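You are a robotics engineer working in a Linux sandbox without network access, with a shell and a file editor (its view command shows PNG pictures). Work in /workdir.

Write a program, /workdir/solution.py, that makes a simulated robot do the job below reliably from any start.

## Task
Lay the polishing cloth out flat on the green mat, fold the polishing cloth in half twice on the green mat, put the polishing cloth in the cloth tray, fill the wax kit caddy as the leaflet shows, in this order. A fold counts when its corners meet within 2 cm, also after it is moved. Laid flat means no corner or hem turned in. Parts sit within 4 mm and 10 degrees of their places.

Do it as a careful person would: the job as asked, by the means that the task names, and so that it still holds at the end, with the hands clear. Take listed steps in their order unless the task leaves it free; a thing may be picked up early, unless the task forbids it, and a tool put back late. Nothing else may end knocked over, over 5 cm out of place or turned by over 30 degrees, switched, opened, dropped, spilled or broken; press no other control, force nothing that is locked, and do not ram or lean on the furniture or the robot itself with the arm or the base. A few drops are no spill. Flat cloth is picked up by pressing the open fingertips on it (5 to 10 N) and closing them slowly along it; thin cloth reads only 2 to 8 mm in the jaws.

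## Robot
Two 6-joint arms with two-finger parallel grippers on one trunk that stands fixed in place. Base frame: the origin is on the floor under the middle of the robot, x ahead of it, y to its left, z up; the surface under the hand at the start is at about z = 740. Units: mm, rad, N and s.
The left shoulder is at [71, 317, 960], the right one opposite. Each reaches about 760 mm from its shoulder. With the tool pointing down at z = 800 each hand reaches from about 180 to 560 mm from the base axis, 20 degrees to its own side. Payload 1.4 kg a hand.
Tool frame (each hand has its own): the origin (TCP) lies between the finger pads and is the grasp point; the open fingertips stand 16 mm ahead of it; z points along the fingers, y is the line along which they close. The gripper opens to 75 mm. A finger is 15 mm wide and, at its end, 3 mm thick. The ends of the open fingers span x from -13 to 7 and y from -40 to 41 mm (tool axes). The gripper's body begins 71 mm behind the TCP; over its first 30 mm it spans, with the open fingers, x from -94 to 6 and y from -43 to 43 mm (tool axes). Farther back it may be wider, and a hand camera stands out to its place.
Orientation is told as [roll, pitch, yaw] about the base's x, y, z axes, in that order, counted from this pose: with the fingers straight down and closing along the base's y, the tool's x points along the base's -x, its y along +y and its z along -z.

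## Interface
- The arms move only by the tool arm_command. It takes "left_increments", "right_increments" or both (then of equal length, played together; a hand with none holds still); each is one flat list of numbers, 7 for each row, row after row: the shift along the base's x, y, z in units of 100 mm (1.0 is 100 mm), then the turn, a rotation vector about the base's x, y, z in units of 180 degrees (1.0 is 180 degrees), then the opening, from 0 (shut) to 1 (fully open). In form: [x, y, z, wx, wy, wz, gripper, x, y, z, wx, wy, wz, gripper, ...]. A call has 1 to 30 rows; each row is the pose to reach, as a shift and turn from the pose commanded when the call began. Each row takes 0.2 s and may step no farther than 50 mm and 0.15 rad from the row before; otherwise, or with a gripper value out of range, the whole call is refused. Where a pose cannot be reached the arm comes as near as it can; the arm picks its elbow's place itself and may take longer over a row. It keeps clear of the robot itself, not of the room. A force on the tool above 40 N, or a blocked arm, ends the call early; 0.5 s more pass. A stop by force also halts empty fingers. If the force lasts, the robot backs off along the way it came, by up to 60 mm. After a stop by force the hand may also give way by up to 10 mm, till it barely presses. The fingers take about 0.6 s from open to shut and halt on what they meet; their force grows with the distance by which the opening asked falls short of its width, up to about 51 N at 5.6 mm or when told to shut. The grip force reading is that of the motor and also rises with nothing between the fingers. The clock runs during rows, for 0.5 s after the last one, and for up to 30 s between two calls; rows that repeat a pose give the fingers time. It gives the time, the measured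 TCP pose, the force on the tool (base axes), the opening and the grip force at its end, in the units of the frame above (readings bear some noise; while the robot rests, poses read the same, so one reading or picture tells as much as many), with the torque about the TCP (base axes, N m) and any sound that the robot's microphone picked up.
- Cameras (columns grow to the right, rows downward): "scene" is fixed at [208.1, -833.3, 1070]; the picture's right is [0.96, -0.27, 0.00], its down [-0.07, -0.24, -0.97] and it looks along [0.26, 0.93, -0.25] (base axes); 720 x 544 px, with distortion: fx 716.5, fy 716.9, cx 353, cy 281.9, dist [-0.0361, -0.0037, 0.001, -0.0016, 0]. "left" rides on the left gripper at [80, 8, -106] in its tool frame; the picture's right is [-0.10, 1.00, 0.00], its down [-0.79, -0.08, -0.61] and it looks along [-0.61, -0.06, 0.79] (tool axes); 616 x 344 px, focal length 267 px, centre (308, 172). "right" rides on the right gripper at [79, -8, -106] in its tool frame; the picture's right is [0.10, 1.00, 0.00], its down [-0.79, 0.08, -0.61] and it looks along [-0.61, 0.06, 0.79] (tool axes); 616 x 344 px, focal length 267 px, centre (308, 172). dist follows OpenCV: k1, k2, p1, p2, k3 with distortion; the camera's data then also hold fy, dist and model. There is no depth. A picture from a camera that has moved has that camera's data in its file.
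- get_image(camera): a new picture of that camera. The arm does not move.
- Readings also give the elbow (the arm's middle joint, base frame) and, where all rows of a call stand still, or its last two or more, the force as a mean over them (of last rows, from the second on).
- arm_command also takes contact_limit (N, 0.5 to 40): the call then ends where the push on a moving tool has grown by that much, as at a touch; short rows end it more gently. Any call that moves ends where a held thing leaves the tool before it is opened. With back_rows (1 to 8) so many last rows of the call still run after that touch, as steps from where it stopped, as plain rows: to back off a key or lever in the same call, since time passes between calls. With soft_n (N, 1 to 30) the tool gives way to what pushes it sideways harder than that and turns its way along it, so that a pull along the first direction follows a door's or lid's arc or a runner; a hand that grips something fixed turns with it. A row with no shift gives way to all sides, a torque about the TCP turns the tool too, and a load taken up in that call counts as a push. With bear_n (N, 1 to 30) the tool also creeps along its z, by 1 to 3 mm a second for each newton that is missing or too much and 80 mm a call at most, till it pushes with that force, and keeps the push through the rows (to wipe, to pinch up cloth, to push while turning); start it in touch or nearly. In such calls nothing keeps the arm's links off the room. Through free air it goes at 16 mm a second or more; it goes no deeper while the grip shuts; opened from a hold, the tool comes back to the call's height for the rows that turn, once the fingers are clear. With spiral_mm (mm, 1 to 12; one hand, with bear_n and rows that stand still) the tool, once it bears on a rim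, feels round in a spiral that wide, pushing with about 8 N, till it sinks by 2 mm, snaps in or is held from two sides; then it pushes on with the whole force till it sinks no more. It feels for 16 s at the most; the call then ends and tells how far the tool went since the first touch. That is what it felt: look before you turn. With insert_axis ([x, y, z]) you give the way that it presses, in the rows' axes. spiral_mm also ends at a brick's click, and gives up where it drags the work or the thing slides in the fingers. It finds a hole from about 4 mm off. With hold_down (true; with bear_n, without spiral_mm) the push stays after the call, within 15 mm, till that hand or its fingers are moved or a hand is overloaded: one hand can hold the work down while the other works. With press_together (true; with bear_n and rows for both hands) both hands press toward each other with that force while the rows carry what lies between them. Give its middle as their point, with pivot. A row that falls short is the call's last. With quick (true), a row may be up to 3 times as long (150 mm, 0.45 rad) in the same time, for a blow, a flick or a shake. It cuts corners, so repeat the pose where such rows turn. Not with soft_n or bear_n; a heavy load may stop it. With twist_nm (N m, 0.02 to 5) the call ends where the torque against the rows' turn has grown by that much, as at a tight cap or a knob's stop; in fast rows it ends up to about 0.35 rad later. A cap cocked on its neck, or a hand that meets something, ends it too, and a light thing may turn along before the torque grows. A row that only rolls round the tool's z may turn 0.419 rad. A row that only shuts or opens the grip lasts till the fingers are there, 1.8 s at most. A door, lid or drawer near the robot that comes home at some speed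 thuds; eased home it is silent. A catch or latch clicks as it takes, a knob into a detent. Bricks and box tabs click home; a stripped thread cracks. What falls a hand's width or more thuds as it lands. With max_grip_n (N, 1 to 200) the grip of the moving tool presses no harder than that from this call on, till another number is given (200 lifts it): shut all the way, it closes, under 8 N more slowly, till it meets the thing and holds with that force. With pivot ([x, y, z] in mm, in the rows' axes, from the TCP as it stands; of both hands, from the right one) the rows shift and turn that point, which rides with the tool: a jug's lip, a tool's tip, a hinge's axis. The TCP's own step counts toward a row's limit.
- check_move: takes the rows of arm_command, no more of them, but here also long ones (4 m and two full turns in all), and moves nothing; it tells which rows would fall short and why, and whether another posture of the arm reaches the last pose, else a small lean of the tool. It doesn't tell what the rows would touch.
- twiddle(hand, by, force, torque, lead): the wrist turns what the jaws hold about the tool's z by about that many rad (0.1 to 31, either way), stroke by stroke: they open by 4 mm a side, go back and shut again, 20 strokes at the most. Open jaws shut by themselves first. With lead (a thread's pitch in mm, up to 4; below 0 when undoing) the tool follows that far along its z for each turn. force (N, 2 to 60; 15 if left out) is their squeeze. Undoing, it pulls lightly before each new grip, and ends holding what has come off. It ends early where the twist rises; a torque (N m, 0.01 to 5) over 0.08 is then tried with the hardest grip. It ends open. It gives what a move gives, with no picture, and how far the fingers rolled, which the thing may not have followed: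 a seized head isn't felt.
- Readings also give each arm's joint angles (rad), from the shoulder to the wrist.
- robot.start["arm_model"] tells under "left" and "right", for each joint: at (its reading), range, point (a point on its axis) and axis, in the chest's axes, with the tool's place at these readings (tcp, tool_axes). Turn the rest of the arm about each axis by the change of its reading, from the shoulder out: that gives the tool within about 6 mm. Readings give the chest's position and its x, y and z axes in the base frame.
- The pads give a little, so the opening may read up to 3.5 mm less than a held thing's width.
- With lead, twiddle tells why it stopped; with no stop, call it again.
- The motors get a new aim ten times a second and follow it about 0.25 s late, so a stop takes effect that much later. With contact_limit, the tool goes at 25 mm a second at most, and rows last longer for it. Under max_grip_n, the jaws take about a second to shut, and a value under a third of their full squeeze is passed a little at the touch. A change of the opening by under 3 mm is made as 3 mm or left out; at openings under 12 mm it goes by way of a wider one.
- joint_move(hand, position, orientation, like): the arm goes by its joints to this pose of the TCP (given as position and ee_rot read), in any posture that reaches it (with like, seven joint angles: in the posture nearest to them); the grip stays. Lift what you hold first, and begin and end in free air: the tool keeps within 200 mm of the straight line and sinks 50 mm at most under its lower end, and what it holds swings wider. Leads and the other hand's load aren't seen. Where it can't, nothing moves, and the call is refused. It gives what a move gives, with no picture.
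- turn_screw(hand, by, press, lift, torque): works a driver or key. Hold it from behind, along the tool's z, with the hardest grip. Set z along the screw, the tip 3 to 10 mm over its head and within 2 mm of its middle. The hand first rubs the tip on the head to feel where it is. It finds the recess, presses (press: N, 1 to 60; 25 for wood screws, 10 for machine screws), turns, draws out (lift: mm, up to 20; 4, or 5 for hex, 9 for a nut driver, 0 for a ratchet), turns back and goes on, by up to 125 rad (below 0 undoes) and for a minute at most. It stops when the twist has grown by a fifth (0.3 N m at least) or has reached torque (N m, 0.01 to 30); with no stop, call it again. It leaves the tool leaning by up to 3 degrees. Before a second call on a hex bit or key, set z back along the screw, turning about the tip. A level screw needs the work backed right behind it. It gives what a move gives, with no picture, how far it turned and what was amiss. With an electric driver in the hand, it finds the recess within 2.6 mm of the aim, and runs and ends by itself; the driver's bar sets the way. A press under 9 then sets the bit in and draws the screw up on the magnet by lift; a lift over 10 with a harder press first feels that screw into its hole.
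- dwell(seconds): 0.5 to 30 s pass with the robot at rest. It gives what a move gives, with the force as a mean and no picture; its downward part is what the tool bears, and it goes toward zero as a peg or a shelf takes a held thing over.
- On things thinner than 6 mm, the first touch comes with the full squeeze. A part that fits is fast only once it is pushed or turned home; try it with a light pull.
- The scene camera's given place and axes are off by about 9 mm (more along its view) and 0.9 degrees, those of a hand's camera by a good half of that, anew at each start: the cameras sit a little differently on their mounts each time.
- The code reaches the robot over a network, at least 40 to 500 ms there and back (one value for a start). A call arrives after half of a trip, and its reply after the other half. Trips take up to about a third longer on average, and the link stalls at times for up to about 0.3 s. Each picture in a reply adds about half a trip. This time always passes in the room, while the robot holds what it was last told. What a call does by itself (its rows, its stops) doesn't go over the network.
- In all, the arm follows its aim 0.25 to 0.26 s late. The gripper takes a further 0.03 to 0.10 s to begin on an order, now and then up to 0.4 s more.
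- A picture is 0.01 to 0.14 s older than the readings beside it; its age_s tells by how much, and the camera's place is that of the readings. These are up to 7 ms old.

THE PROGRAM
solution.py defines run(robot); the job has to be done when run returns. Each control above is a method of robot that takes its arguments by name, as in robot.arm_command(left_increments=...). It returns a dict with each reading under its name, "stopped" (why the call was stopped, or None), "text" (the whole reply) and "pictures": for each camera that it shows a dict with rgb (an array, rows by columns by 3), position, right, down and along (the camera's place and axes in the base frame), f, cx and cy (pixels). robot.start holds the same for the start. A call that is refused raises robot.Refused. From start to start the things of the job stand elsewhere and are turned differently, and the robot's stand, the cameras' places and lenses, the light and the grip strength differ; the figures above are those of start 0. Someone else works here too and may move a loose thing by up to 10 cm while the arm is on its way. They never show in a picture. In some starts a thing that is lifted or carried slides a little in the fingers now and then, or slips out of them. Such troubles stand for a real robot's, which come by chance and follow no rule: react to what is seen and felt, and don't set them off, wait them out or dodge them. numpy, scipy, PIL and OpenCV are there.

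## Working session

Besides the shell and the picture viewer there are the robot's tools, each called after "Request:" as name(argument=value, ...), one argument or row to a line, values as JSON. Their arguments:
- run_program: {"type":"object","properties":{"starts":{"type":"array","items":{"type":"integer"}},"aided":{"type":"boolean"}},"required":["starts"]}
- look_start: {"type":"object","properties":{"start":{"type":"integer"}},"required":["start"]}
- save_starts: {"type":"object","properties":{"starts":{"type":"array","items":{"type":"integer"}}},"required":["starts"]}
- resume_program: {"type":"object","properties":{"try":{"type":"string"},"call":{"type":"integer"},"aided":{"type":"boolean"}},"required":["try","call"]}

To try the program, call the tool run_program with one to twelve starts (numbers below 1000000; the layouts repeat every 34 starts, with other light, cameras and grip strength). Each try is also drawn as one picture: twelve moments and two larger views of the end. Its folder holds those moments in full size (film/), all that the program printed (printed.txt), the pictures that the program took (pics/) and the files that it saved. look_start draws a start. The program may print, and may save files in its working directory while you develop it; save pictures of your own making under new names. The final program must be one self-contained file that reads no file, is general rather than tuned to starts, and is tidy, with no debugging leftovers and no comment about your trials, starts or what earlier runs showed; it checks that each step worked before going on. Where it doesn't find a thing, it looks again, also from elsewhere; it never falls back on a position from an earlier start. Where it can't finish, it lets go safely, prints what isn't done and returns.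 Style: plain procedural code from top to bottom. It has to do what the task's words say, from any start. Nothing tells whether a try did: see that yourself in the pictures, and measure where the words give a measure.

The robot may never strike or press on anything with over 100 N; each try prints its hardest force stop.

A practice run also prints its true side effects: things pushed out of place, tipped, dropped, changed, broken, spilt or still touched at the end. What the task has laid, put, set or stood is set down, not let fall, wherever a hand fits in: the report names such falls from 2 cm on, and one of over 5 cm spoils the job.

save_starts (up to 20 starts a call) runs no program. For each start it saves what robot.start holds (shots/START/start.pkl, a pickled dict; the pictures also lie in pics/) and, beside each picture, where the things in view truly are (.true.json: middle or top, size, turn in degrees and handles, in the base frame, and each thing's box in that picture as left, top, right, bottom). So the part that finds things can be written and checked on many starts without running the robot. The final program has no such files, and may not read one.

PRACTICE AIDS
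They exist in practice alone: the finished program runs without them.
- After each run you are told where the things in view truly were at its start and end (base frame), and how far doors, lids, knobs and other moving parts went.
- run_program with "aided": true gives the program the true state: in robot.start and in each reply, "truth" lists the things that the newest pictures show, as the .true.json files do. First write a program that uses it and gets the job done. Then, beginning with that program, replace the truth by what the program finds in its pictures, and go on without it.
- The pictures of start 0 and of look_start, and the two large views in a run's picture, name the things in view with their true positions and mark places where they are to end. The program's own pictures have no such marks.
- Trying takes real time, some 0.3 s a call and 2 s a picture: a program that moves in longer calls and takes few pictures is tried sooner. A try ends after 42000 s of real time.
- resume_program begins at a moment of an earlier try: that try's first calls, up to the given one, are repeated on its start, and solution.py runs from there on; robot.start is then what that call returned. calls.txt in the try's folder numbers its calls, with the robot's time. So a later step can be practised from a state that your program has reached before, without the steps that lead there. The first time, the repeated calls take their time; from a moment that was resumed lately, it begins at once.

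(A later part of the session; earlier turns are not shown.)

```bash
cd /workdir; cat src/p1_model.py
```

```text
"""Spread, fold and stow the polishing cloth, then fill the wax kit caddy.

Lengths are in mm and angles in rad, in the base frame. Poses are true poses: the errors of
the arms and of the hand cameras are estimated from the mat, the caddy and the fingertips.
"""
import itertools
import pickle, resource, sys, time  #DEV

import cv2
import numpy as np
from scipy.ndimage import gaussian_filter1d, maximum_filter1d, minimum_filter1d
from scipy.optimize import least_squares
from scipy.spatial import cKDTree
from scipy.spatial.transform import Rotation

DEG = np.pi / 180
UP = np.array([0.0, 0.0, 1.0])
HANDS = ("left", "right")
OTHER = {"left": "right", "right": "left"}

# The robot.
SHOULDER = {"left": np.array([60.0, 300.0, 960.0]), "right": np.array([60.0, -300.0, 960.0])}
UPPER_ARM, FOREARM, FOREARM_BEND = 264.0, np.hypot(245, 60), np.arctan2(60, 245)
WRIST_TO_TCP = np.array([44.0, 0.0, 166.3])
TOOL_DOWN = np.diag([-1.0, 1.0, -1.0])
JOINT_LOW = np.array([-2.5, -1.536, 0.035, -1.536, -1.536, -2.059])
JOINT_HIGH = np.array([2.5, 2.059, 3.054, 1.536, 1.536, 2.059])
LINK_MASS = np.array([0.15, 1.47, 0.98, 0.47, 0.4, 0.7])
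STIFFNESS = np.array([80.0, 80, 80, 10, 10, 10])
FRICTION_LAG = np.array([0.22, 0.42, 0.55, 0.40, 0.45, 0.40]) * DEG
GEAR_PLAY = np.array([0.15, 0.04, 0.02, 0.02, 0.07, 0.05]) * DEG
EXTRA_TILTS = np.arange(-60, 96, 2.5) * DEG
FULL_OPENING = 75.0
TIP_AHEAD = 16.0
# A finger from its tip on: z in the tool frame, x of its curved back, its thickness.
FINGER_PROFILE = np.array([[16, -6.5, 3], [5, -15, 4.6], [-5, -22.3, 6.5], [-12, -26, 8.2], [-26, -36, 14],
                           [-40, -49, 20], [-52, -66, 23], [-63, -94, 24]])

# Errors of one arm: joint offsets, sag per N m, play under gravity, shift and lean of its
# foot, shift and turn of its camera. Both arms, the mat and the caddy share one estimate.
OFFSET, SAG, PLAY = slice(0, 6), slice(6, 12), slice(12, 18)
SHIFT, LEAN, CAMERA_SHIFT, CAMERA_TURN = slice(18, 21), slice(21, 24), slice(24, 27), slice(27, 30)
ERROR_MEAN = np.r_[np.zeros(6), np.array([0, .03, .1, .2, 0, 0, 0, 0, 0, .1, .1, .35]) * DEG, np.zeros(12)]
ERROR_SPREAD = np.r_[np.array([.7, 1, 1.5, 2, 2, 2.5, 0, .1, .15, .4, .3, 0, 0, .05, .08, .2, .15, .3]) * DEG,
                     7, 3, 3, .3 * DEG, .6 * DEG, 0, 3.5, 3.5, 3.5, np.full(3, .45 * DEG)]
SLOTS = {"left": slice(0, 30), "right": slice(30, 60), "mat": slice(60, 63), "caddy": slice(63, 66)}

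# The things of the job.
TABLE_Z, MAT_Z = 740.0, 743.0
MAT_HALF = np.array([180.0, 210.0])
SHORT, LONG, DIAGONAL = 300.0, 360.0, 469.0
PINCH_PUSH, BRUSH_PUSH, RIDGE_OPENING, WIDE_RIDGE = 8.0, 6.0, 48.0, 56.0
TIP_INSET, FLAP, EDGE = 30.0, 14.0, 11.0

state = {}


class GiveUp(Exception):
    """The job cannot be carried on."""


def log(*words):  #DEV
    with np.printoptions(precision=1, suppress=True, linewidth=200), open("log.txt", "a") as f:  #DEV
        print("%6.1f %5d" % (state["reading"]["time_s"], time.time() - state["t0"]), *words, file=f)  #DEV


# ---------------------------------------------------------------- geometry

def turn(axis, angle):
    """Rotation matrices about the x (0), y (1) or z (2) axis."""
    angle = np.asarray(angle, float)
    matrix = np.zeros(angle.shape + (3, 3))
    i, j = (axis + 1) % 3, (axis + 2) % 3
    matrix[..., axis, axis] = 1
    matrix[..., i, i] = matrix[..., j, j] = np.cos(angle)
    matrix[..., j, i] = np.sin(angle)
    matrix[..., i, j] = -np.sin(angle)
    return matrix


def spun(vector):
    return Rotation.from_rotvec(vector).as_matrix()


def turn_between(first, second):
    return Rotation.from_matrix(second @ first.T).as_rotvec()


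def apply(matrix, vector):
    return np.einsum("...ij,...j->...i", matrix, vector)


def length(vector):
    return np.linalg.norm(vector, axis=-1)


def unit(vector):
    vector = np.asarray(vector, float)
    return vector / (length(vector)[..., None] + 1e-9)


def bearing(vector):
    return np.arctan2(vector[..., 1], vector[..., 0])


def heading(angle):
    return np.stack([np.cos(angle), np.sin(angle)], -1)


def wrapped(angle):
    return (angle + np.pi) % (2 * np.pi) - np.pi


def across(vector):
    return np.stack([-vector[..., 1], vector[..., 0]], -1)


def at_height(xy, z):
    xy = np.asarray(xy, float)[..., :2]
    return np.concatenate([xy, np.broadcast_to(np.asarray(z, float)[..., None], xy.shape[:-1] + (1,))], -1)


def combinations(*choices):
    """One flat array for each argument, together holding every combination."""
    return [grid.ravel() for grid in np.meshgrid(*choices, indexing="ij")]


def tool_turn(yaw, tilt=0.0, side=0.0, spin=0.0):
    """Tool axes: fingers down and facing yaw, then tilted forward, to the side, and spun."""
    return turn(2, yaw) @ turn(1, -np.asarray(tilt)) @ turn(0, side) @ turn(2, spin) @ TOOL_DOWN


# ---------------------------------------------------------------- arm model

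def chain(hand, q):
    """Joint places, joint axes, TCP and tool axes of a flawless arm."""
    frame = turn(2, q[..., 0])
    place = SHOULDER[hand] + np.zeros(q.shape[:-1] + (3,))
    places, axes = [place], [frame[..., 2]]
    steps = (((20, 0, 0), 1, 0), ((0, 0, UPPER_ARM), 1, np.pi / 2), ((245, 0, 60), 1, np.pi / 2),
             ((0, 0, -74), 0, 0), ((0, 0, 0), 2, 0))
    for joint, (link, axis, zero) in enumerate(steps, 1):
        place = place + frame @ np.array(link, float)
        frame = frame @ turn(axis, q[..., joint] - zero)
        places.append(place)
        axes.append(frame[..., axis])
    frame = frame @ TOOL_DOWN
    return np.stack(places, -2), np.stack(axes, -2), place + frame @ WRIST_TO_TCP, frame


def solve_chain(hand, position, axes):
    """Joint angles of a flawless arm; not a number where the pose is too far."""
    wrist = position - axes @ WRIST_TO_TCP - SHOULDER[hand]
    swing = bearing(wrist)
    rest = turn(2, -swing) @ axes @ TOOL_DOWN
    pitch = np.arctan2(rest[..., 0, 2], rest[..., 2, 2])
    out = length(wrist[..., :2]) - 20 + 74 * np.sin(pitch)
    up = wrist[..., 2] + 74 * np.cos(pitch)
    span = np.hypot(out, up)
    with np.errstate(invalid="ignore"):
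        shoulder = np.arctan2(out, up) - np.arccos((UPPER_ARM ** 2 + span ** 2 - FOREARM ** 2) / (2 * UPPER_ARM * span))
        elbow = np.arccos((span ** 2 - UPPER_ARM ** 2 - FOREARM ** 2) / (2 * UPPER_ARM * FOREARM)) + FOREARM_BEND
    return np.stack([swing, shoulder, elbow, pitch - shoulder - elbow + np.pi,
                     -np.arcsin(np.clip(rest[..., 1, 2], -1, 1)), np.arctan2(rest[..., 1, 0], rest[..., 1, 1])], -1)


def gravity_torque(hand, q):
    places, axes, _, tool = chain(hand, q)
    centres = (places + np.concatenate([places[..., 1:, :], places[..., 5:, :]], -2)) / 2
    centres[..., 5, :] += tool @ np.array([5.0, 0.0, 70.0])
    weight = 9.81e-3 * LINK_MASS[:, None]
    moment = np.flip(np.cumsum(np.flip(weight * centres, -2), -2), -2) - np.cumsum(weight[::-1], 0)[::-1] * places
    return np.sum(np.cross(UP, moment) * axes, -1)


def yielding(hand, q, force, point=(0.0, 0.0, TIP_AHEAD)):
    """How far the motors' aims lie beyond q when a point that rides with the tool pushes with this force."""
    places, axes, position, tool = chain(hand, q)
    return 1e-3 * apply(np.cross(axes, (position + tool @ point)[..., None, :] - places), force) / STIFFNESS


def errors_of(name):
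    return state["estimate"][SLOTS[name]]


def joint_error(hand, q):
    errors, torque = errors_of(hand), gravity_torque(hand, q)
    return errors[OFFSET] + errors[SAG] * torque + errors[PLAY] * np.tanh(torque / 0.05)


def true_pose(hand, q, sense=0.0):
    """Where the tool is when the motors read q; sense is the way that each joint last went."""
    errors = errors_of(hand)
    _, _, position, axes = chain(hand, q + joint_error(hand, q) - GEAR_PLAY * sense)
    lean = spun(errors[LEAN])
    return SHOULDER[hand] + errors[SHIFT] + (position - SHOULDER[hand]) @ lean.T, lean @ axes


def motor_angles(hand, position, axes):
    errors = errors_of(hand)
    lean = spun(errors[LEAN])
    q = solve_chain(hand, SHOULDER[hand] + (position - SHOULDER[hand] - errors[SHIFT]) @ lean, lean.T @ axes)
    return q - joint_error(hand, q - errors[OFFSET])


def slack(q):
    """How far the joints are from their ends and the arm from being stretched; below 0 is out of reach."""
    ends = np.minimum(q - JOINT_LOW, JOINT_HIGH - q).min(-1) - 0.035
    return np.nan_to_num(np.minimum(ends, (q[..., 2] - FOREARM_BEND - 0.3) / 2), nan=-1.0)


def camera_pose(hand, position, axes):
    errors, (place, turned) = errors_of(hand), state["mount"][hand]
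    return position + axes @ (place + errors[CAMERA_SHIFT]), axes @ spun(errors[CAMERA_TURN]) @ turned


def read_angles(hand):
    angles, sign = state["reading"][hand + "_joint angles"], 1 if hand == "left" else -1
    return np.array([-sign * angles[0], angles[1], angles[3], angles[4], sign * (angles[5] - np.pi / 2), sign * angles[6]])


def read_sense(hand):
    return np.tanh((state["aim"][hand] - read_angles(hand)) / 0.004)


def tool_pose(hand):
    return true_pose(hand, read_angles(hand), read_sense(hand))


def jaw_width(hand):
    return state["reading"][hand + "_grip_width"]


def wake(robot):
    """Take over the start readings; nothing is known yet of the room."""
    state.clear()
    state.update(robot=robot, reading=robot.start, aim={}, goal={}, sense={}, push={}, grip={}, mount={}, lens={},
                 load={}, holding={}, parts={}, hints={}, fixtures={}, seated=[], wood={hand: np.array([0.19, 0.35, 5.0]) for hand in HANDS})
    state["t0"], state["pictures"] = time.time(), []  #DEV
    state["estimate"] = np.r_[ERROR_MEAN, ERROR_MEAN, np.zeros(6)]
    state["doubt"] = np.diag(np.r_[ERROR_SPREAD, ERROR_SPREAD, np.zeros(6)] ** 2)
    for hand in HANDS:
        q, picture = read_angles(hand), robot.start["pictures"][hand]
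        _, _, position, axes = chain(hand, q)
        state["aim"][hand], state["goal"][hand], state["sense"][hand], state["push"][hand] = q, q, np.zeros(6), np.zeros(3)
        state["grip"][hand] = jaw_width(hand)
        state["mount"][hand] = (axes.T @ (picture["position"] - position), axes.T @ given_axes(picture))
        state["lens"][hand] = (picture["f"], np.array([picture["cx"], picture["cy"]]), picture["rgb"].shape[1::-1])


def given_axes(picture):
    return Rotation.from_matrix(np.array([picture["right"], picture["down"], picture["along"]]).T).as_matrix()
```

```bash
cd /workdir; cat src/p2_motion.py
```

```text
# ---------------------------------------------------------------- clearance

def hand_points(opening):
    """Points on the fingers, the gripper's body and the camera's stick, in the tool frame."""
    points = []
    for z, back, thick in FINGER_PROFILE:
        for x, side in itertools.product(np.linspace(6, back, 2 + int(6 - back) // 22), (-1, 1)):
            points += [(x, side * opening / 2, z), (x, side * (opening / 2 + thick * (1 - (6 - x) / 170)), z)]
    points += itertools.product((-94, -69, -44, -19, 6), (-47, -24, 0, 24, 47), (-71, -98))
    points += [(x, 0, -112) for x in (20, 40, 60)]
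    points += itertools.product((70, 100), (-19, 0, 19), (-96, -126))
    return np.array(points, float)


def arm_balls(hand, q):
    """Centres and radii of balls that cover the wrist and the two long links."""
    places, _, position, axes = chain(hand, q + errors_of(hand)[OFFSET])
    shoulder, elbow, knuckle, wrist = (places[..., k, :] for k in (1, 2, 3, 4))
    centres = [wrist + axes[..., 2] * 40, wrist, (wrist + knuckle) / 2, knuckle]
    centres += [elbow + (knuckle - elbow) * k / 4 for k in range(4)] + [(shoulder + elbow) / 2]
    return np.stack(centres, -2) + errors_of(hand)[SHIFT], np.array([36, 52, 52, 42, 45, 40, 40, 40, 45.0])


def box_distance(points, box):
    centre, axes, half = box
    beyond = np.abs((points - centre) @ axes) - half
    return length(np.maximum(beyond, 0)) + np.minimum(beyond.max(-1), 0)


def post_distance(out, up):
    """Distance from a cylinder for points that lie so far beyond its side and beyond its end."""
    return np.hypot(np.maximum(out, 0), np.maximum(up, 0)) + np.minimum(np.maximum(out, up), 0)


def part_distance(points, name, foot, axis):
    height = (points - foot) @ axis
    out = length(points - foot - height[..., None] * axis)
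    return np.min([post_distance(out - radius, np.maximum(height - high, -height)) for radius, _, high, _ in KIT[name]["bands"]], 0)


def trunk_distance(points):
    """Distance from points, as the robot reads them, to the zone round its trunk that it will not enter."""
    chest = box_distance(points, (np.array([-20.0, 0, 875]), np.eye(3), np.array([150.0, 400, 45])))
    waist = box_distance(points, (np.array([0.0, 0, 760]), np.eye(3), np.array([155.0, 405, 95]))) - 13
    shoulders = post_distance(np.hypot(points[..., 0] - 60, np.abs(points[..., 1]) - 300) - 62, points[..., 2] - 995)
    return np.min([chest, waist, shoulders, length(points[..., :2] - (-40, 0)) - 60], 0)


def room_distance(points, ignore=()):
    """Distance from points to the nearest thing that stands on the table."""
    nearest = np.full(points.shape[:-1], 999.0)
    for name, box in state["fixtures"].items():
        if name not in ignore:
            nearest = np.minimum(nearest, box_distance(points, box))
    for name, part in state["parts"].items():
        if name not in ignore:
            wary = 4 * (name == BRUSH and name in state["seated"])
            nearest = np.minimum(nearest, part_distance(points, name, part["foot"], part["axis"]) - wary)
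    return nearest


def clearance(hand, q, opening, ignore=(), other=None):
    """Least gap between an arm at q and the room, the trunk or the other arm; the fingertips may touch the table."""
    model = hand_points(opening)
    points, read = (position[..., None, :] + model @ np.swapaxes(axes, -1, -2) for position, axes in (true_pose(hand, q), chain(hand, q)[2:]))
    centres, radii = (part[..., :8, :] if part.ndim > 1 else part[:8] for part in arm_balls(hand, q))
    gap = np.min([room_distance(points, ignore).min(-1), trunk_distance(read).min(-1), points[..., model[:, 2] < -30, 2].min(-1) - TABLE_Z,
                  (np.minimum(room_distance(centres, ignore), trunk_distance(centres)) - radii).min(-1)], 0)
    if "arm" not in ignore:
        other = state["goal"][OTHER[hand]] if other is None else other
        gap = np.minimum(gap, arms_gap(hand, q, other))
    return np.nan_to_num(gap, nan=-99.0)


def padded_balls(hand, q):
    """Centres and radii of balls that cover an arm and its hand, with the margin that the robot keeps by itself."""
    pairs = np.array([[0, 12, -2, 22], [-15, 18, -30, 30], [-48, 20, -56, 34], [-10, 20, -58, 32], [-72, 22, -85, 38], [-22, 22, -85, 38]], float)
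    hand_balls = np.vstack([pairs, pairs * (1, -1, 1, 1), [[45, 0, -112, 23], [86, 0, -112, 36]]])
    centres, radii = arm_balls(hand, q)
    position, axes = true_pose(hand, q)
    return (np.concatenate([centres, position[..., None, :] + hand_balls[:, :3] @ np.swapaxes(axes, -1, -2)], -2),
            np.r_[radii + (15, 19, 19, 22, 33, 22, 22, 22, 25), hand_balls[:, 3]])


def arms_gap(hand, q, other):
    """Least gap between this arm at q and the other one at its angles."""
    (mine, my_radii), (theirs, their_radii) = padded_balls(hand, q), padded_balls(OTHER[hand], other)
    squares = np.sum(mine ** 2, -1)[..., :, None] + np.sum(theirs ** 2, -1)[..., None, :] - 2 * mine @ np.swapaxes(theirs, -1, -2)
    return (np.sqrt(np.abs(squares)) - my_radii[:, None] - their_radii).min((-1, -2))


# ---------------------------------------------------------------- motion

def goal_pose(hand):
    return true_pose(hand, state["goal"][hand])


def straight(first, second, count):
    """Poses on the line from one pose to another, without the first."""
    share = np.arange(1, count + 1)[:, None] / count
    return first[0] + share * (second[0] - first[0]), spun(share * turn_between(first[1], second[1])) @ first[1]


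def line_rows(hand, start, position, axes, step):
    """Rows on a straight line, as far as the arm reaches."""
    first = true_pose(hand, start)
    count = max(length(position - first[0]) / step, length(turn_between(first[1], axes)) / min(0.12, step / 120))
    rows = motor_angles(hand, *straight(first, (position, axes), int(np.ceil(count + 1e-6))))
    reached = np.cumprod(~np.isnan(rows).any(1)) > 0
    return rows[reached] if reached.any() else start[None]


def joint_rows(hand, start, end, step):
    shares = np.linspace(0, 1, 41)
    effort = np.r_[0, np.cumsum(row_effort(hand, start + shares[:, None] * (end - start), step, 0.12) + 1e-9)]
    shares = np.interp(np.linspace(0, effort[-1], int(np.ceil(effort[-1])) + 1)[1:], effort, shares)
    return start + shares[:, None] * (end - start)


def play(paths, grips=None, rest=0, push=0.0, drags=None, **options):
    """Run rows of motor angles, for one hand or both. Tells whether all were carried out.

    The fingertips press down with push, and sideways with their hand's drag times as much.
    """
    grips, drags = grips or {}, drags or {}
    count = rest + max([len(rows) for rows in paths.values()] + [np.size(grip) for grip in grips.values()])
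    tracks, pieces = {}, np.ones(count, int)
    for hand in set(paths) | set(grips):
        rows, grip = np.reshape(paths.get(hand, state["goal"][hand]), (-1, 6)), np.atleast_1d(grips.get(hand, state["grip"][hand]))
        if np.isnan(rows).any():
            raise GiveUp("a pose is out of reach")
        aims = motor_aims(hand, prolonged(rows, count), np.outer(prolonged(np.atleast_1d(push), count), np.r_[drags.get(hand, (0, 0)), -1]))
        tracks[hand] = aims, prolonged(grip, count)
        fine = row_effort(hand, between(aims, np.arange(4 * count + 1) / 4), 46.0, 0.138).reshape(count, 4)
        pieces = np.maximum(pieces, np.ceil(4 * fine.max(1)).astype(int))
    marks = np.concatenate([row + np.arange(1, number + 1) / number for row, number in enumerate(pieces)])
    for begin in range(0, len(marks), 30):
        increments = {}
        for hand, (aims, grip) in tracks.items():
            chunk = marks[begin:begin + 30]
            increments[hand + "_increments"] = to_increments(hand, between(aims, chunk), grip[np.ceil(chunk - 1e-9).astype(int) - 1])
        try:
            reading = state["reading"] = state["robot"].arm_command(**increments, **options)
        except state["robot"].Refused:
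            reading = dict(state["reading"], stopped="refused")
        state.setdefault("calls", []).append(({hand: state["aim"][hand].copy() for hand in HANDS}, {k: v for k, v in reading.items() if k not in ("pictures", "text")}, options))  #DEV
        for hand in tracks:  #DEV
            log(" ", hand, len(increments[hand + "_increments"]) // 7, "rows to", goal_pose(hand)[0], "off", tool_pose(hand)[0] - goal_pose(hand)[0], "F", reading[hand + "_force"], "w", jaw_width(hand), reading["stopped"] or "", [(k, v) for k, v in reading.items() if not k.startswith(("left_", "right_", "chest", "time", "text", "pictures", "stopped", "truth", "left joints", "right joints", "stops so far"))] or "")  #DEV
        if reading["stopped"] or any("out of reach" in key for key in reading):
            log("  TEXT", reading["stopped"], [line for line in reading["text"].splitlines() if not line.startswith(("left_", "right_", "chest", "time", "left joints", "right joints"))])  #DEV
            state["stopped"] = str(reading["stopped"])
            for hand in HANDS:
                if "now the measured one" in state["stopped"]:
                    take_over(hand, read_angles(hand))
                elif hand in tracks:
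                    command_afresh(hand)
            return False
    return True


def take_over(hand, q):
    state["goal"][hand] = state["aim"][hand] = q
    state["sense"][hand], state["push"][hand] = np.zeros(6), np.zeros(3)


def command_afresh(hand):
    """After a call that ended early, command the pose at which the arm stands, or one a little higher."""
    reading, q = state["reading"], read_angles(hand)
    _, _, position, axes = chain(hand, q)
    for rise in (0.0, 10.0, 25.0):
        try:
            state["reading"] = state["robot"].joint_move(hand=hand, position=(position + rise * UP).tolist(),
                                                         orientation=reading[hand + "_ee_rot"], like=reading[hand + "_joint angles"])
        except state["robot"].Refused as e:
            log("  TEXT afresh", e)  #DEV
            continue
        q = solve_chain(hand, position + rise * UP, axes)
        break
    take_over(hand, read_angles(hand) if np.isnan(q).any() else q)


def between(rows, marks):
    return np.stack([np.interp(marks, np.arange(len(rows)), column) for column in rows.T], -1)


def prolonged(rows, count):
    return rows[np.minimum(np.arange(count), len(rows) - 1)]


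def row_effort(hand, rows, step, swing):
    """The steps from row to row, as shares of the longest allowed shift or turn."""
    _, _, positions, axes = chain(hand, rows)
    turns = Rotation.from_matrix(axes[1:] @ np.swapaxes(axes[:-1], 1, 2)).magnitude()
    return np.maximum(length(np.diff(positions, axis=0)) / step, turns / swing)


def motor_aims(hand, rows, pushes):
    """The aims for the motors, from the present one on: each joint is led by as much as friction, push and load hold it back."""
    aims, (weight, centre) = [state["aim"][hand]], state["load"].get(hand, (0.0, UP))
    for q, push in zip(rows, pushes):
        changed = np.any(q != state["goal"][hand]) or np.any(push != state["push"][hand])
        state["sense"][hand] = np.clip(state["sense"][hand] + (q - state["goal"][hand]) / 0.003, -1, 1)
        state["goal"][hand], state["push"][hand] = q, push
        lead = FRICTION_LAG * state["sense"][hand] + yielding(hand, q, push) + yielding(hand, q, weight * UP, centre)
        aims.append(q + lead if changed else aims[-1])
    return np.array(aims)


def to_increments(hand, aims, grips):
    _, _, origin, origin_axes = chain(hand, state["aim"][hand])
    _, _, positions, axes = chain(hand, aims)
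    state["aim"][hand], state["grip"][hand] = aims[-1], grips[-1]
    rows = np.c_[(positions - origin) / 100, turn_between(origin_axes, axes) / np.pi, np.clip(np.divide(grips, FULL_OPENING), 0, 1)]
    return rows.ravel().tolist()


def slide(hand, position, axes=None, step=25.0, grip=None, **options):
    """Move the tool on a straight line."""
    axes = goal_pose(hand)[1] if axes is None else axes
    rows = line_rows(hand, state["goal"][hand], np.asarray(position, float), axes, step)
    return play({hand: rows}, None if grip is None else {hand: grip}, **options)


def settle(hands, within=1.5, tries=2):
    """Push the joints that friction has left short of their goal."""
    for _ in range(tries):
        increments = {}
        for hand in hands:
            if length(tool_pose(hand)[0] - goal_pose(hand)[0]) > within:
                q, aim = read_angles(hand), state["aim"][hand]
                missing = state["goal"][hand] + GEAR_PLAY * read_sense(hand) - q
                way = np.sign(missing)
                pushed = q + missing + way * np.maximum(FRICTION_LAG * 0.8, way * (aim - q))
                pushed = np.where(np.abs(missing) > 0.1 * DEG, pushed, aim)
                pushed = state["goal"][hand] + np.clip(pushed - state["goal"][hand], -2 * DEG, 2 * DEG)
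                increments[hand + "_increments"] = to_increments(hand, pushed[None], [state["grip"][hand]])
        if not increments:
            return
        state["reading"] = state["robot"].arm_command(**increments)
        log("  settle", [tool_pose(hand)[0] - goal_pose(hand)[0] for hand in hands])  #DEV


def raised(hand, q, rise, retreat):
    """The posture that holds the tool higher and nearer, tilted outward as far as the wrist needs; or None."""
    position, axes = true_pose(hand, q)
    outward = np.array([np.cos(q[0]), np.sin(q[0]), 0.0])
    tilt, back = combinations(np.arange(0, 70, 6) * DEG, np.array([0.0, 25, 50, -25]))
    options = motor_angles(hand, position + rise * UP - (back[:, None] + retreat) * outward, spun(tilt[:, None] * np.cross(outward, UP)) @ axes)
    cost = np.where(slack(options) > 0.01, tilt + np.abs(back) / 60, np.inf)
    return options[np.argmin(cost)] if np.isfinite(cost.min()) else None


def route(hand, end, opening, ignore=(), step=42.0, load=None):
    """Rows to a posture that keep clear of the room: direct if possible, else over the top."""
    start = state["goal"][hand]

    def gaps(rows):
        gap = clearance(hand, rows, opening, ignore)
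        position, axes = true_pose(hand, rows)
        gap = np.minimum(gap, position[:, 2] - MAT_Z)
        if load is not None:
            points = position[:, None] + load @ np.swapaxes(axes, 1, 2)
            gap = np.minimum(gap, np.minimum(room_distance(points, ignore), points[..., 2] - TABLE_Z).min(-1))
        return gap

    first, last = gaps(np.array([start, end]))
    best, best_score = None, -np.inf
    for away, toward in sorted(itertools.product(((0, 0), (50, 0), (110, 0), (30, 65), (180, 0)), repeat=2), key=np.sum):
        stops = [start, raised(hand, start, *away) if any(away) else start, raised(hand, end, *toward) if any(toward) else end, end]
        if any(stop is None for stop in stops):
            continue
        legs = [(a, b) for a, b in zip(stops, stops[1:]) if a is not b]
        fine = np.vstack([joint_rows(hand, a, b, 14.0) for a, b in legs])
        way = np.cumsum(length(np.diff(true_pose(hand, np.vstack([start, fine]))[0], axis=0)))
        wanted = np.minimum(25, np.minimum(first - 2 + 0.2 * way, last - 2 + 0.2 * (way[-1] - way)))
        gap = gaps(fine)
        score = (gap - wanted).min()
        if score > best_score and gap.min() > min(first, last, 6) - 5:
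            best, best_score = legs, score
        if score >= 0:
            break
    if best_score < -15:
        return None
    return np.vstack([joint_rows(hand, a, b, step) for a, b in best])


def leaning(hand, position, axes):
    """Tilt, side tilt and spin of the tool, counted from the way that the arm reaches; the spin within the wrist's range."""
    rest = turn(2, -bearing(position - SHOULDER[hand])) @ axes @ TOOL_DOWN
    return np.stack([-np.arctan2(rest[..., 0, 2], rest[..., 2, 2]), -np.arcsin(rest[..., 1, 2]),
                     np.clip(np.arctan2(rest[..., 1, 0], rest[..., 1, 1]), -1.85, 1.85)], -1)


def tilted_postures(hand, positions, leanings, ignore=()):
    """For each position the postures with that leaning and any further tilt, and what each of them costs."""
    tilt, side, spin = leanings.T[..., None]
    options = motor_angles(hand, positions[:, None], tool_turn(bearing(positions - SHOULDER[hand])[:, None], tilt + EXTRA_TILTS, side, spin))
    usable = (slack(options) > 0) & (np.abs(tilt + EXTRA_TILTS) < 40 * DEG + (positions[:, 2:] - MAT_Z - 20) / 200)
    gap = np.zeros(usable.shape)
    gap[usable] = clearance(hand, options[usable], 10.0, ("arm", *ignore))
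    return options, np.where(gap > 0, EXTRA_TILTS ** 2 + (np.maximum(20 - gap, 0) / 10) ** 2, np.inf)


def carry_rows(hand, positions, axes, ignore=()):
    """Rows that take the TCP through the positions and end with these axes, tilted outward as far as the arm needs.

    A position that cannot be held is drawn toward the middle of the arm's range.
    """
    leanings = np.linspace(leaning(hand, *goal_pose(hand)), leaning(hand, positions[-1], axes), len(positions) + 1)[1:]
    options, cost = tilted_postures(hand, positions, leanings, ignore)
    for _ in range(20):
        beyond = ~np.isfinite(cost.min(1))
        if not beyond.any():
            break
        log("BEYOND", hand, positions[beyond].round().tolist())  #DEV
        easy = SHOULDER[hand] + at_height(380 * unit((positions - SHOULDER[hand])[:, :2]), -60)
        positions = positions + 8 * beyond[:, None] * unit(easy - positions)
        options[beyond], cost[beyond] = tilted_postures(hand, positions[beyond], leanings[beyond], ignore)
    else:
        raise GiveUp("the %s hand cannot carry the cloth that way" % hand)
    cost[-1] *= 20
    jump = 16 * (EXTRA_TILTS[:, None] - EXTRA_TILTS) ** 2
    total, came_from = 16 * EXTRA_TILTS ** 2 + cost[0], []
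    for row_cost in cost[1:]:
        came_from.append(np.argmin(total + jump, 1))
        total = np.min(total + jump, 1) + row_cost
    chosen = [int(np.argmin(total))]
    for links in came_from[::-1]:
        chosen.append(links[chosen[-1]])
    return options[np.arange(len(positions)), chosen[::-1]]


def parted(paths, ignore):
    """Both arms' rows with the tools leant so that the arms keep a gap; the TCPs go the same way."""
    poses = {hand: true_pose(hand, rows) for hand, rows in paths.items()}
    blend = np.maximum(1 - np.abs(np.linspace(0, 5, len(paths["left"]) + 1)[1:, None] - np.arange(1, 6)), 0)
    best, random = np.zeros((2, 5, 3)), np.random.default_rng(0)
    for spread in np.geomspace(0.25, 0.04, 30):
        trials = best + spread * random.normal(size=(24, 2, 5, 3)) * (random.random((24, 2, 5, 1)) < 0.35)
        trials[0] = best
        rows, cost = {}, 0.0
        for hand, lean in zip(HANDS, np.moveaxis(blend @ trials, 1, 0)):
            rows[hand] = motor_angles(hand, poses[hand][0], spun(lean.reshape(-1, 3)).reshape(lean.shape + (3,)) @ poses[hand][1])
            cost = cost + length(lean) ** 2 + 1000 * np.maximum(-slack(rows[hand]), 0)
            cost = cost + (np.maximum(12 - clearance(hand, rows[hand], 10.0, ("arm", *ignore)), 0) / 7) ** 2
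        cost = cost + (np.maximum(18 - arms_gap("left", rows["left"], rows["right"]), 0) / 7) ** 2
        chosen = np.argmin(np.nan_to_num(cost.sum(1), nan=np.inf))
        best = trials[chosen]
    return {hand: rows[hand][chosen] for hand in HANDS}


def carry(ways, step, axes=None, ignore=()):
    """Take one hand or both along their points, in step with each other, and on again if a slip ends the call."""
    ways = {hand: np.vstack([goal_pose(hand)[0], way]) for hand, way in ways.items()}
    legs = np.max([length(np.diff(way, axis=0)) for way in ways.values()], 0)
    along = np.r_[0, np.cumsum(legs + 1e-6)]
    marks = np.linspace(0, along[-1], int(np.ceil(along[-1] / step)) + 1)[1:]
    courses = {hand: (np.stack([np.interp(marks, along, column) for column in way.T], -1), axes[hand] if axes else goal_pose(hand)[1])
               for hand, way in ways.items()}
    paths = {hand: carry_rows(hand, *course, ignore) for hand, course in courses.items()}
    if len(paths) == 2 and arms_gap("left", paths["left"], paths["right"]).min() < 12:
        paths = parted(paths, ignore)
    if len(paths) == 2:  #DEV
        log("GAP", int(arms_gap("left", paths["left"], paths["right"]).min()))  #DEV
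    for _ in range(3):
        if play(paths):
            return True
        if "left the tool" not in state["stopped"]:
            break
        reached = np.argmin(sum(length(rows - state["goal"][hand]) for hand, rows in paths.items()))
        paths = {hand: rows[reached:] for hand, rows in paths.items()}
    return False


def within_reach(points, axes, way, most=240):
    """The least shift along a way after which each hand can hold its point, with a little to spare; or None."""
    for shift in sorted(np.arange(-most, most + 1, 10.0), key=abs):
        for hand, point in points.items():
            positions = point + np.outer([shift - 6, shift + 6], at_height(way, 0))
            if not np.isfinite(tilted_postures(hand, positions, leaning(hand, positions, axes[hand]))[1].min(1)).all():
                break
        else:
            return shift
    return None


def travel(hand, end, grip=None, ignore=(), step=42.0, load=None):
    """Go to a posture through free air. Tells whether the arm got there."""
    opening = state["grip"][hand] if grip is None else grip
    for _ in range(2):
        rows = route(hand, end, max(opening, jaw_width(hand)), ignore, step, load)
        if rows is not None and play({hand: rows}, {hand: opening}):
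            return True
        if OTHER[hand] not in state["holding"]:
            park(OTHER[hand])
    return False


def park(hand):
    """Fold an arm away, high up on its own side."""
    sign = 1 if hand == "left" else -1
    q = np.array([sign * 0.75, -0.15, 1.65, 1.35, 0.0, 0.0])
    if np.abs(state["goal"][hand] - q).max() > 0.05:
        rows = route(hand, q, jaw_width(hand))
        if rows is not None:
            play({hand: rows})
```

```bash
cd /workdir; cat src/p3_sight.py
```

```text
# ---------------------------------------------------------------- cameras and calibration

def project(view, points):
    local = (points - view["place"]) @ view["axes"]
    return local[..., :2] / np.maximum(local[..., 2:], 1e-3) * view["f"] + view["centre"]


def rays(view, pixels):
    flat = (np.asarray(pixels, float) - view["centre"]) / view["f"]
    return at_height(flat, 1.0) @ view["axes"].T


def on_plane(view, pixels, z):
    ray = rays(view, pixels)
    return view["place"] + ray * ((z - view["place"][2]) / np.minimum(ray[..., 2], -1e-3))[..., None]


def sample(image, pixels):
    """Colours or values of a picture at any array of pixels."""
    flat = np.asarray(pixels, np.float32).reshape(-1, 2)
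    padded = np.resize(flat, (len(flat) // 1000 + 1, 1000, 2))
    values = cv2.remap(image, padded, None, cv2.INTER_LINEAR, borderMode=cv2.BORDER_REPLICATE)
    return values.reshape((-1,) + image.shape[2:])[:len(flat)].reshape(pixels.shape[:-1] + image.shape[2:])


def free_pixels(hand, opening):
    """The part of a hand's picture that its own gripper does not hide."""
    f, centre, size = state["lens"][hand]
    place, axes = camera_pose(hand, np.zeros(3), np.eye(3))
    view = {"place": place, "axes": axes, "f": f, "centre": centre}
    points = hand_points(opening)
    points = points[points[:, 0] < 10]
    mask = np.ones(size[::-1], np.uint8)
    finger = points[:, 2] > -70
    for part in (finger & (np.arange(len(points)) // 2 % 2 == 0), finger & (np.arange(len(points)) // 2 % 2 == 1), ~finger):
        cv2.fillConvexPoly(mask, cv2.convexHull(project(view, points[part]).round().astype(np.int32)), 0)
    rail = project(view, np.array([[8, -60, -62], [8, 60, -62], [8, 60, -100], [8, -60, -100.0]]))
    cv2.fillConvexPoly(mask, rail.round().astype(np.int32), 0)
    return cv2.erode(mask, np.ones((7, 7), np.uint8))


def sees(view, points):
    """Whether points fall on the free part of a picture."""
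    pixels = project(view, points)
    inside = np.all((pixels > 2) & (pixels < np.array(view["free"].shape[::-1]) - 3), -1)
    return inside & (sample(view["free"], np.clip(pixels, -9, 9999)) > 0)


def behind_arm(place, points, hand, q):
    """Whether an arm hides points from a place."""
    centres, radii = padded_balls(hand, q)
    away = length(centres - place)
    return np.any(unit(points - place) @ unit(centres - place).T > np.sqrt(np.maximum(1 - (0.85 * radii / away) ** 2, 0)), -1)


def look(hand):
    """A new picture with the best known pose of its camera."""
    picture = state["robot"].get_image(camera=hand)
    state["truth"] = picture.get("truth", [])  #DEV
    picture = picture["pictures"][hand]
    place, turned = state["mount"][hand]
    axes = given_axes(picture) @ turned.T
    q = solve_chain(hand, picture["position"] - axes @ place, axes)
    view = {"hand": hand, "rgb": picture["rgb"], "q": read_angles(hand) if np.isnan(q).any() else q,
            "sense": read_sense(hand), "opening": jaw_width(hand), "other": read_angles(OTHER[hand]), "f": picture["f"],
            "centre": np.array([picture["cx"], picture["cy"]])}
    place_view(view)
    for old in state["pictures"]:  #DEV
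        if "rgb" in old and sys.getrefcount(old) <= 3:  #DEV
            for key in ("shares", "soft", "free", "rgb"):  #DEV
                old.pop(key, 0)  #DEV
    state["pictures"].append(view)  #DEV
    view["number"], view["time"] = len(state["pictures"]), state["reading"]["time_s"]  #DEV
    view["sum"] = int(picture["rgb"].sum())  #DEV
    log("  picture", view["number"], hand, "MB", resource.getrusage(0).ru_maxrss // 1000, watched())  #DEV
    return view


def place_view(view):
    view["place"], view["axes"] = camera_pose(view["hand"], *true_pose(view["hand"], view["q"], view["sense"]))
    view["free"] = free_pixels(view["hand"], view["opening"])
    size = view["free"].shape[::-1]
    hidden = behind_arm(view["place"], view["place"] + rays(view, table_grid((2, 2), size, 4)), OTHER[view["hand"]], view["other"])
    view["free"] &= cv2.resize(np.uint8(~hidden), size, interpolation=cv2.INTER_NEAREST)
    view["soft"] = cv2.GaussianBlur(view["rgb"].astype(np.float32), (0, 0), 0.8) + 4


def camera_slopes(view, target):
    """How the camera shifts and turns, relative to the target, with each number of the estimate."""
    hand = view["hand"]
    places, axes, _, tool = chain(hand, view["q"] + joint_error(hand, view["q"]))
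    torque = gravity_torque(hand, view["q"])
    joints = np.vstack([np.cross(axes, view["place"] - places).T, axes.T])
    own = np.zeros((6, 30))
    own[:, OFFSET], own[:, SAG], own[:, PLAY] = joints, joints * torque, joints * np.tanh(torque / 0.05)
    own[:3, SHIFT], own[:3, CAMERA_SHIFT], own[3:, CAMERA_TURN] = np.eye(3), tool, tool
    own[:, LEAN] = np.vstack([np.cross(np.eye(3), view["place"] - SHOULDER[hand]).T, np.eye(3)])
    slopes = np.zeros((6, len(state["estimate"])))
    slopes[:, SLOTS[hand]] = own
    swing = np.cross(UP, view["place"] - at_height(errors_of(target), 0))
    slopes[:, SLOTS[target]] = -np.array([[1, 0, 0, 0, 0, 0], [0, 1, 0, 0, 0, 0], [*swing, *UP]]).T
    return slopes


def learn(slopes, miss, noise):
    """Kalman update of the estimate."""
    gain = state["doubt"] @ slopes.T @ np.linalg.inv(slopes @ state["doubt"] @ slopes.T + noise)
    state["estimate"] = state["estimate"] + gain @ miss
    state["doubt"] = state["doubt"] - gain @ slopes @ state["doubt"]


def register(view, target, misfit, gates):
    """Fit a picture's camera to the edges of the mat or the caddy, and learn from the correction.

    misfit(view) gives each edge point's distance, in pixels, from the target's nearest edge.
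    """
    slopes = camera_slopes(view, target)
    jitter = np.diag(np.r_[np.full(3, 0.7), np.full(3, 0.15 * DEG)] ** 2)
    root = np.linalg.cholesky(slopes @ state["doubt"] @ slopes.T + jitter)

    def moved(numbers):
        change = root @ numbers
        return dict(view, place=view["place"] + change[:3], axes=spun(change[3:]) @ view["axes"])

    numbers = np.zeros(6)
    for gate in gates:
        near = np.abs(misfit(moved(numbers))) < gate
        if near.sum() < 40:
            return False
        weight = min(1.0, np.sqrt(60 / near.sum())) / max(0.4, gate / 8)

        def residuals(numbers):
            miss = np.clip(misfit(moved(numbers))[near], -2 * gate, 2 * gate)
            return np.r_[weight * miss / np.sqrt(1 + (3 * miss / gate) ** 2) ** 0.5, numbers]

        fit = least_squares(residuals, numbers, method="lm", max_nfev=80)
        numbers = fit.x
    log("   ", target, "points", near.sum(), "of", len(near), "rms %.2f" % np.std(misfit(moved(numbers))[near]), "surprise %.1f" % length(numbers), "shift", (root @ numbers)[:3], "turn", (root @ numbers)[3:] / DEG)  #DEV
    if length(numbers) > 9:
        return False
    seen = fit.jac[:-6] @ np.linalg.inv(root)
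    basis, triangle = np.linalg.qr(seen)
    before = errors_of(target).copy()
    learn(triangle @ slopes, triangle @ root @ numbers - basis.T @ fit.fun[:-6], triangle @ jitter @ triangle.T + np.eye(6))
    fitted, after = moved(numbers), errors_of(target)
    swing = turn(2, after[2] - before[2])
    view["place"] = at_height(after, 0) + swing @ (fitted["place"] - at_height(before, 0))
    view["axes"] = swing @ fitted["axes"]
    return True


def place_target(target, pose, spread):
    """Start the estimate of the mat's or the caddy's place and turn afresh."""
    slot = SLOTS[target]
    state["estimate"][slot] = pose
    state["doubt"][slot, :] = state["doubt"][:, slot] = 0
    state["doubt"][slot, slot] = np.diag(np.square(spread))


def to_local(target, points):
    x, y, yaw = errors_of(target)
    return (points[..., :2] - (x, y)) @ turn(2, yaw)[:2, :2]


def from_local(target, points):
    x, y, yaw = errors_of(target)
    return np.asarray(points, float) @ turn(2, yaw)[:2, :2].T + (x, y)


def learn_fingertips(hand, views):
    """Tie the camera to the fingers, whose outline is the same in all pictures of the open hand."""
    f, centre, _ = state["lens"][hand]
    images = [view["soft"] for view in views if view["hand"] == hand and view["opening"] > FULL_OPENING - 1]
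    profile = FINGER_PROFILE[:4]
    outline = np.vstack([np.c_[np.full(4, 5.5), profile[:, 2], profile[:, 0]][::-1], [5.5, 0, TIP_AHEAD],
                         np.c_[profile[:, 1], np.zeros(4), profile[:, 0]]]) + (0, FULL_OPENING / 2, 0)
    outline = np.vstack([np.linspace(a, b, 5, endpoint=False) for a, b in zip(outline, outline[1:])])

    def expected(points, change=np.zeros(6)):
        kept = state["estimate"].copy()
        errors_of(hand)[CAMERA_SHIFT.start:] += change
        place, axes = camera_pose(hand, np.zeros(3), np.eye(3))
        state["estimate"] = kept
        return project({"place": place, "axes": axes, "f": f, "centre": centre}, points)

    miss = []
    for side in (-1, 1):
        pixels = expected(outline * (1, side, 1))
        normals = unit(across(np.gradient(pixels, axis=0)))
        shift = np.zeros(2)
        for span, step in ((22, 1.0), (1.5, 0.25)):
            shifts = shift + table_grid((-span, -span), (span + step, span + step), step).reshape(-1, 2)
            spots = pixels + shifts[:, None]
            contrast = sum(np.sqrt(length(sample(image, spots + normals) - sample(image, spots - normals))) for image in images)
            shift = shifts[np.argmax(contrast.mean(1))]
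        miss += list(shift)
    tips = np.array([[0, side * (FULL_OPENING / 2 + 2), 5.0] for side in (-1, 1)])
    slopes = np.zeros((4, len(state["estimate"])))
    slopes[:, SLOTS[hand]][:, CAMERA_SHIFT.start:] = np.array([(expected(tips, change) - expected(tips)).ravel() * 1e3 for change in np.eye(6) * 1e-3]).T
    log("  fingertips", hand, "miss", np.array(miss))  #DEV
    if abs(miss[0] - miss[2]) > 20 or abs(miss[1] - miss[3]) > 6:
        return False
    learn(slopes, np.array(miss), np.eye(4) * 0.7 ** 2)
    return True


def viewpoint(hand, points, wish, opening=0.0, ignore=(), steady=25.0):
    """A posture whose camera is near the wished place and shows the points."""
    points = np.random.default_rng(0).permutation(points)[:64]
    tilt, side, spin, dx, dy, dz = combinations(np.array([-20, -8, 4, 16, 30, 45]) * DEG, np.arange(-30, 31, 15) * DEG,
                                                np.arange(-100, 101, 25) * DEG, [0, -45, -100, -170], [0, -50, 50], [0, -45, 45])
    outward = unit(at_height(wish - SHOULDER[hand], 0))
    places = wish + dx[:, None] * outward + dy[:, None] * np.cross(UP, outward) + dz[:, None] * UP
    axes = tool_turn(bearing(places - SHOULDER[hand]), tilt, side, spin)
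    offset, camera_axes = camera_pose(hand, np.zeros(3), axes)
    f, centre, size = state["lens"][hand]
    room = np.minimum(cv2.distanceTransform(np.pad(free_pixels(hand, opening), 1), cv2.DIST_L2, 3), 12) / 12
    shown = np.zeros((len(places), len(points)), np.float32)
    for index, point in enumerate(points):
        local = np.einsum("ni,nij->nj", point - places, camera_axes)
        column, row = (np.clip(local[:, :2] / np.maximum(local[:, 2:], 1e-3) * f + centre, -1, size) + 1).astype(int).T
        shown[:, index] = room[row, column]
    if OTHER[hand] in state["holding"]:
        distinct, index = np.unique(places, axis=0, return_inverse=True)
        shown *= ~np.array([behind_arm(place, points, OTHER[hand], state["goal"][OTHER[hand]]) for place in distinct])[index.ravel()]
    cost = 900 * (1 - shown.mean(1)) + length(places - wish)
    order = np.argsort(cost)[:3000]
    q = motor_angles(hand, (places - offset)[order], axes[order])
    cost = cost[order] + steady * np.abs(q - state["goal"][hand]).max(1)
    usable = np.nonzero(slack(q) > 0.01)[0]
    usable = usable[np.argsort(cost[usable])]
    for begin in range(0, len(usable), 60):
        batch = usable[begin:begin + 60]
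        clear = (clearance(hand, q[batch], opening, tuple(ignore) + (() if OTHER[hand] in state["holding"] else ("arm",))) > 25) & (true_pose(hand, q[batch])[0][:, 2] > state.get("floor", 800))
        if clear.any():
            return q[batch[np.argmax(clear)]]
    return None


def look_from(hand, points, wish, opening=0.0):
    q = viewpoint(hand, points, np.asarray(wish, float), opening)
    if q is not None:
        travel(hand, q, opening)
    return look(hand)


# ---------------------------------------------------------------- the mat

def mat_mask(soft):
    red, green, blue = np.moveaxis(soft, -1, 0)
    return (green > red * 1.04) & (green > blue * 0.98) & (green > 35) & (green < 180) & (green < red * 1.7)


def mat_points():
    corners = np.array([[1, 1], [0, 1], [-1, 1], [-1, 0], [-1, -1], [0, -1], [1, -1], [1, 0], [0, 0]])
    return at_height(from_local("mat", corners * MAT_HALF), MAT_Z)


def mat_edge_pixels(view):
    """Pixels where the mat borders on the wood, with the direction toward the wood."""
    mask = cv2.morphologyEx(mat_mask(view["soft"]).astype(np.uint8), cv2.MORPH_OPEN, np.ones((3, 3)))
    outlines = [c[:, 0] for c in cv2.findContours(mask, cv2.RETR_EXTERNAL, cv2.CHAIN_APPROX_NONE)[0] if cv2.contourArea(c) > 400]
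    pixels = np.vstack(outlines + [np.zeros((1, 2), int)])[::2].astype(float)
    blurred = cv2.GaussianBlur(mask.astype(np.float32), (0, 0), 2.5)
    outward = -unit(sample(np.dstack([cv2.Sobel(blurred, cv2.CV_32F, 1, 0), cv2.Sobel(blurred, cv2.CV_32F, 0, 1)]), pixels))
    steps = np.arange(-3, 6.01, 0.25)
    profile = sample(view["soft"], pixels[:, None] + steps[:, None] * outward[:, None])
    red, green, blue = profile[:, -3:].mean(1).T
    wood = (red > green * 1.03) & (red < green * 1.42) & (green > blue * 1.15) & (red > profile[:, 0, 0] * 1.4)
    wood &= np.all((pixels > 6) & (pixels < np.array(mask.shape[::-1]) - 7), 1)
    rise = np.diff(profile[..., 0] + profile[..., 1], axis=1)
    weight = np.maximum(rise - 0.5 * rise.max(1, keepdims=True), 0)
    return (pixels + (weight @ (steps[1:] - 0.125) / (weight.sum(1) + 1e-9))[:, None] * outward)[wood], outward[wood]


def register_on_mat(view, gates=(8, 3, 1.5)):
    pixels, outward = mat_edge_pixels(view)
    flat = at_height((pixels - view["centre"]) / view["f"], 1.0)
    corners = mat_points()[[0, 2, 4, 6, 0]]
    middle = mat_points()[8]

    def misfit(view):
        starts, ends = corners[:-1].copy(), corners[1:].copy()
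        facing = np.sum((view["place"] - starts) * ((starts + ends) / 2 - middle), 1) > 0
        starts[facing, 2] = ends[facing, 2] = TABLE_Z
        lines = np.cross(starts - view["place"], ends - view["place"]) @ view["axes"]
        lines /= length(lines[:, :2])[:, None]
        distance = flat @ lines.T * view["f"] + 1000 * (outward @ lines[:, :2].T < 0.9)
        return distance[np.arange(len(flat)), np.argmin(np.abs(distance), 1)]

    return register(view, "mat", misfit, gates)


def table_grid(low, high, cell):
    x, y = np.meshgrid(np.arange(low[0], high[0], cell), np.arange(low[1], high[1], cell))
    return np.stack([x, y], -1)


def locate_mat(views):
    """Best place and turn of the mat's rectangle over the green that the pictures show, and its share seen."""
    cell = 8.0
    grid = table_grid((-100, -1000), (1100, 1000), cell)
    votes = np.zeros(grid.shape[:2], np.float32)
    for view in views:
        points = at_height(grid, MAT_Z)
        colours = sample(view["soft"], np.clip(project(view, points), -9, 9999))
        wood = (colours[..., 0] > colours[..., 1] * 1.03) & (colours[..., 0] < colours[..., 1] * 1.42) & (colours[..., 1] > colours[..., 2] * 1.15)
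        votes += sees(view, points) * (mat_mask(colours) * 1.0 - wood + 0.7 * cloth_mask(colours))
    votes = np.clip(votes, -1, 1)
    best = (-np.inf, None)
    for yaw in np.arange(-45, 45, 3) * DEG:
        local = table_grid((-280, -280), (281, 281), cell) @ turn(2, yaw)[:2, :2]
        kernel = np.all(np.abs(local) < MAT_HALF, -1).astype(np.float32)
        score = cv2.filter2D(votes, -1, kernel / kernel.sum(), borderType=cv2.BORDER_CONSTANT)
        best = max(best, (float(score.max()), (*grid.reshape(-1, 2)[score.argmax()], yaw)))
    return np.array(best[1]), best[0]


def cloth_mask(soft):
    red, green, blue = np.moveaxis(soft, -1, 0)
    return (red > green * 1.42) & (green > blue * 0.95) & (red > 60) & (red < green * 3.2)


def calibrate():
    """Find the mat and learn the errors of both arms from pictures of it. Gives the later ones of them."""
    state["floor"] = 930.0
    views = [look(hand) for hand in HANDS]
    for hand, x, y in (("right", 420, -150), ("left", 420, 150), ("right", 420, -500), ("left", 420, 500)):
        pose, share = locate_mat(views)
        log("mat", pose[:2], pose[2] / DEG, "share %.2f" % share)  #DEV
        if share > 0.6:
            break
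        spot = np.array([x, y, MAT_Z])
        views.append(look_from(hand, spot + 150 * np.array([[1, 1, 0], [1, -1, 0], [-1, 1, 0], [-1, -1, 0]]), spot + (-170, 0, 420), FULL_OPENING))
    else:
        pose, share = locate_mat(views)
        if share < 0.4:
            raise GiveUp("the green mat was not found")
    place_target("mat", pose, (25, 25, 4 * DEG))
    sharp = []
    for hand in sorted(HANDS, key=lambda name: length(SHOULDER[name][:2] - pose[:2])):
        sign = 1 if hand == "left" else -1
        if arms_gap(hand, state["goal"][hand], state["goal"][OTHER[hand]]) < 400:
            park(OTHER[hand])
        fitted, tips = 0, False
        for number, offset in enumerate(((-230, 60, 400), (-60, 200, 360), (-120, -120, 330), (-200, 160, 300), (-40, 40, 420),
                                         (-150, 250, 420), (-250, -60, 330), (-100, 100, 300))):
            views.append(look_from(hand, mat_points(), mat_points()[8] + np.array(offset) * (1, sign, 1), FULL_OPENING))
            fitted += register_on_mat(views[-1], (8, 3, 1.5) if fitted > 1 else (50, 25, 10, 4, 1.5))
            tips = tips or (number >= 3 and learn_fingertips(hand, views))
            if fitted >= 4 and tips:
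                sharp += views[-3:]
                break
        else:
            raise GiveUp("the %s camera could not be calibrated on the mat" % hand)
    log("mat", errors_of("mat")[:2], errors_of("mat")[2] / DEG)  #DEV
    return sharp
```

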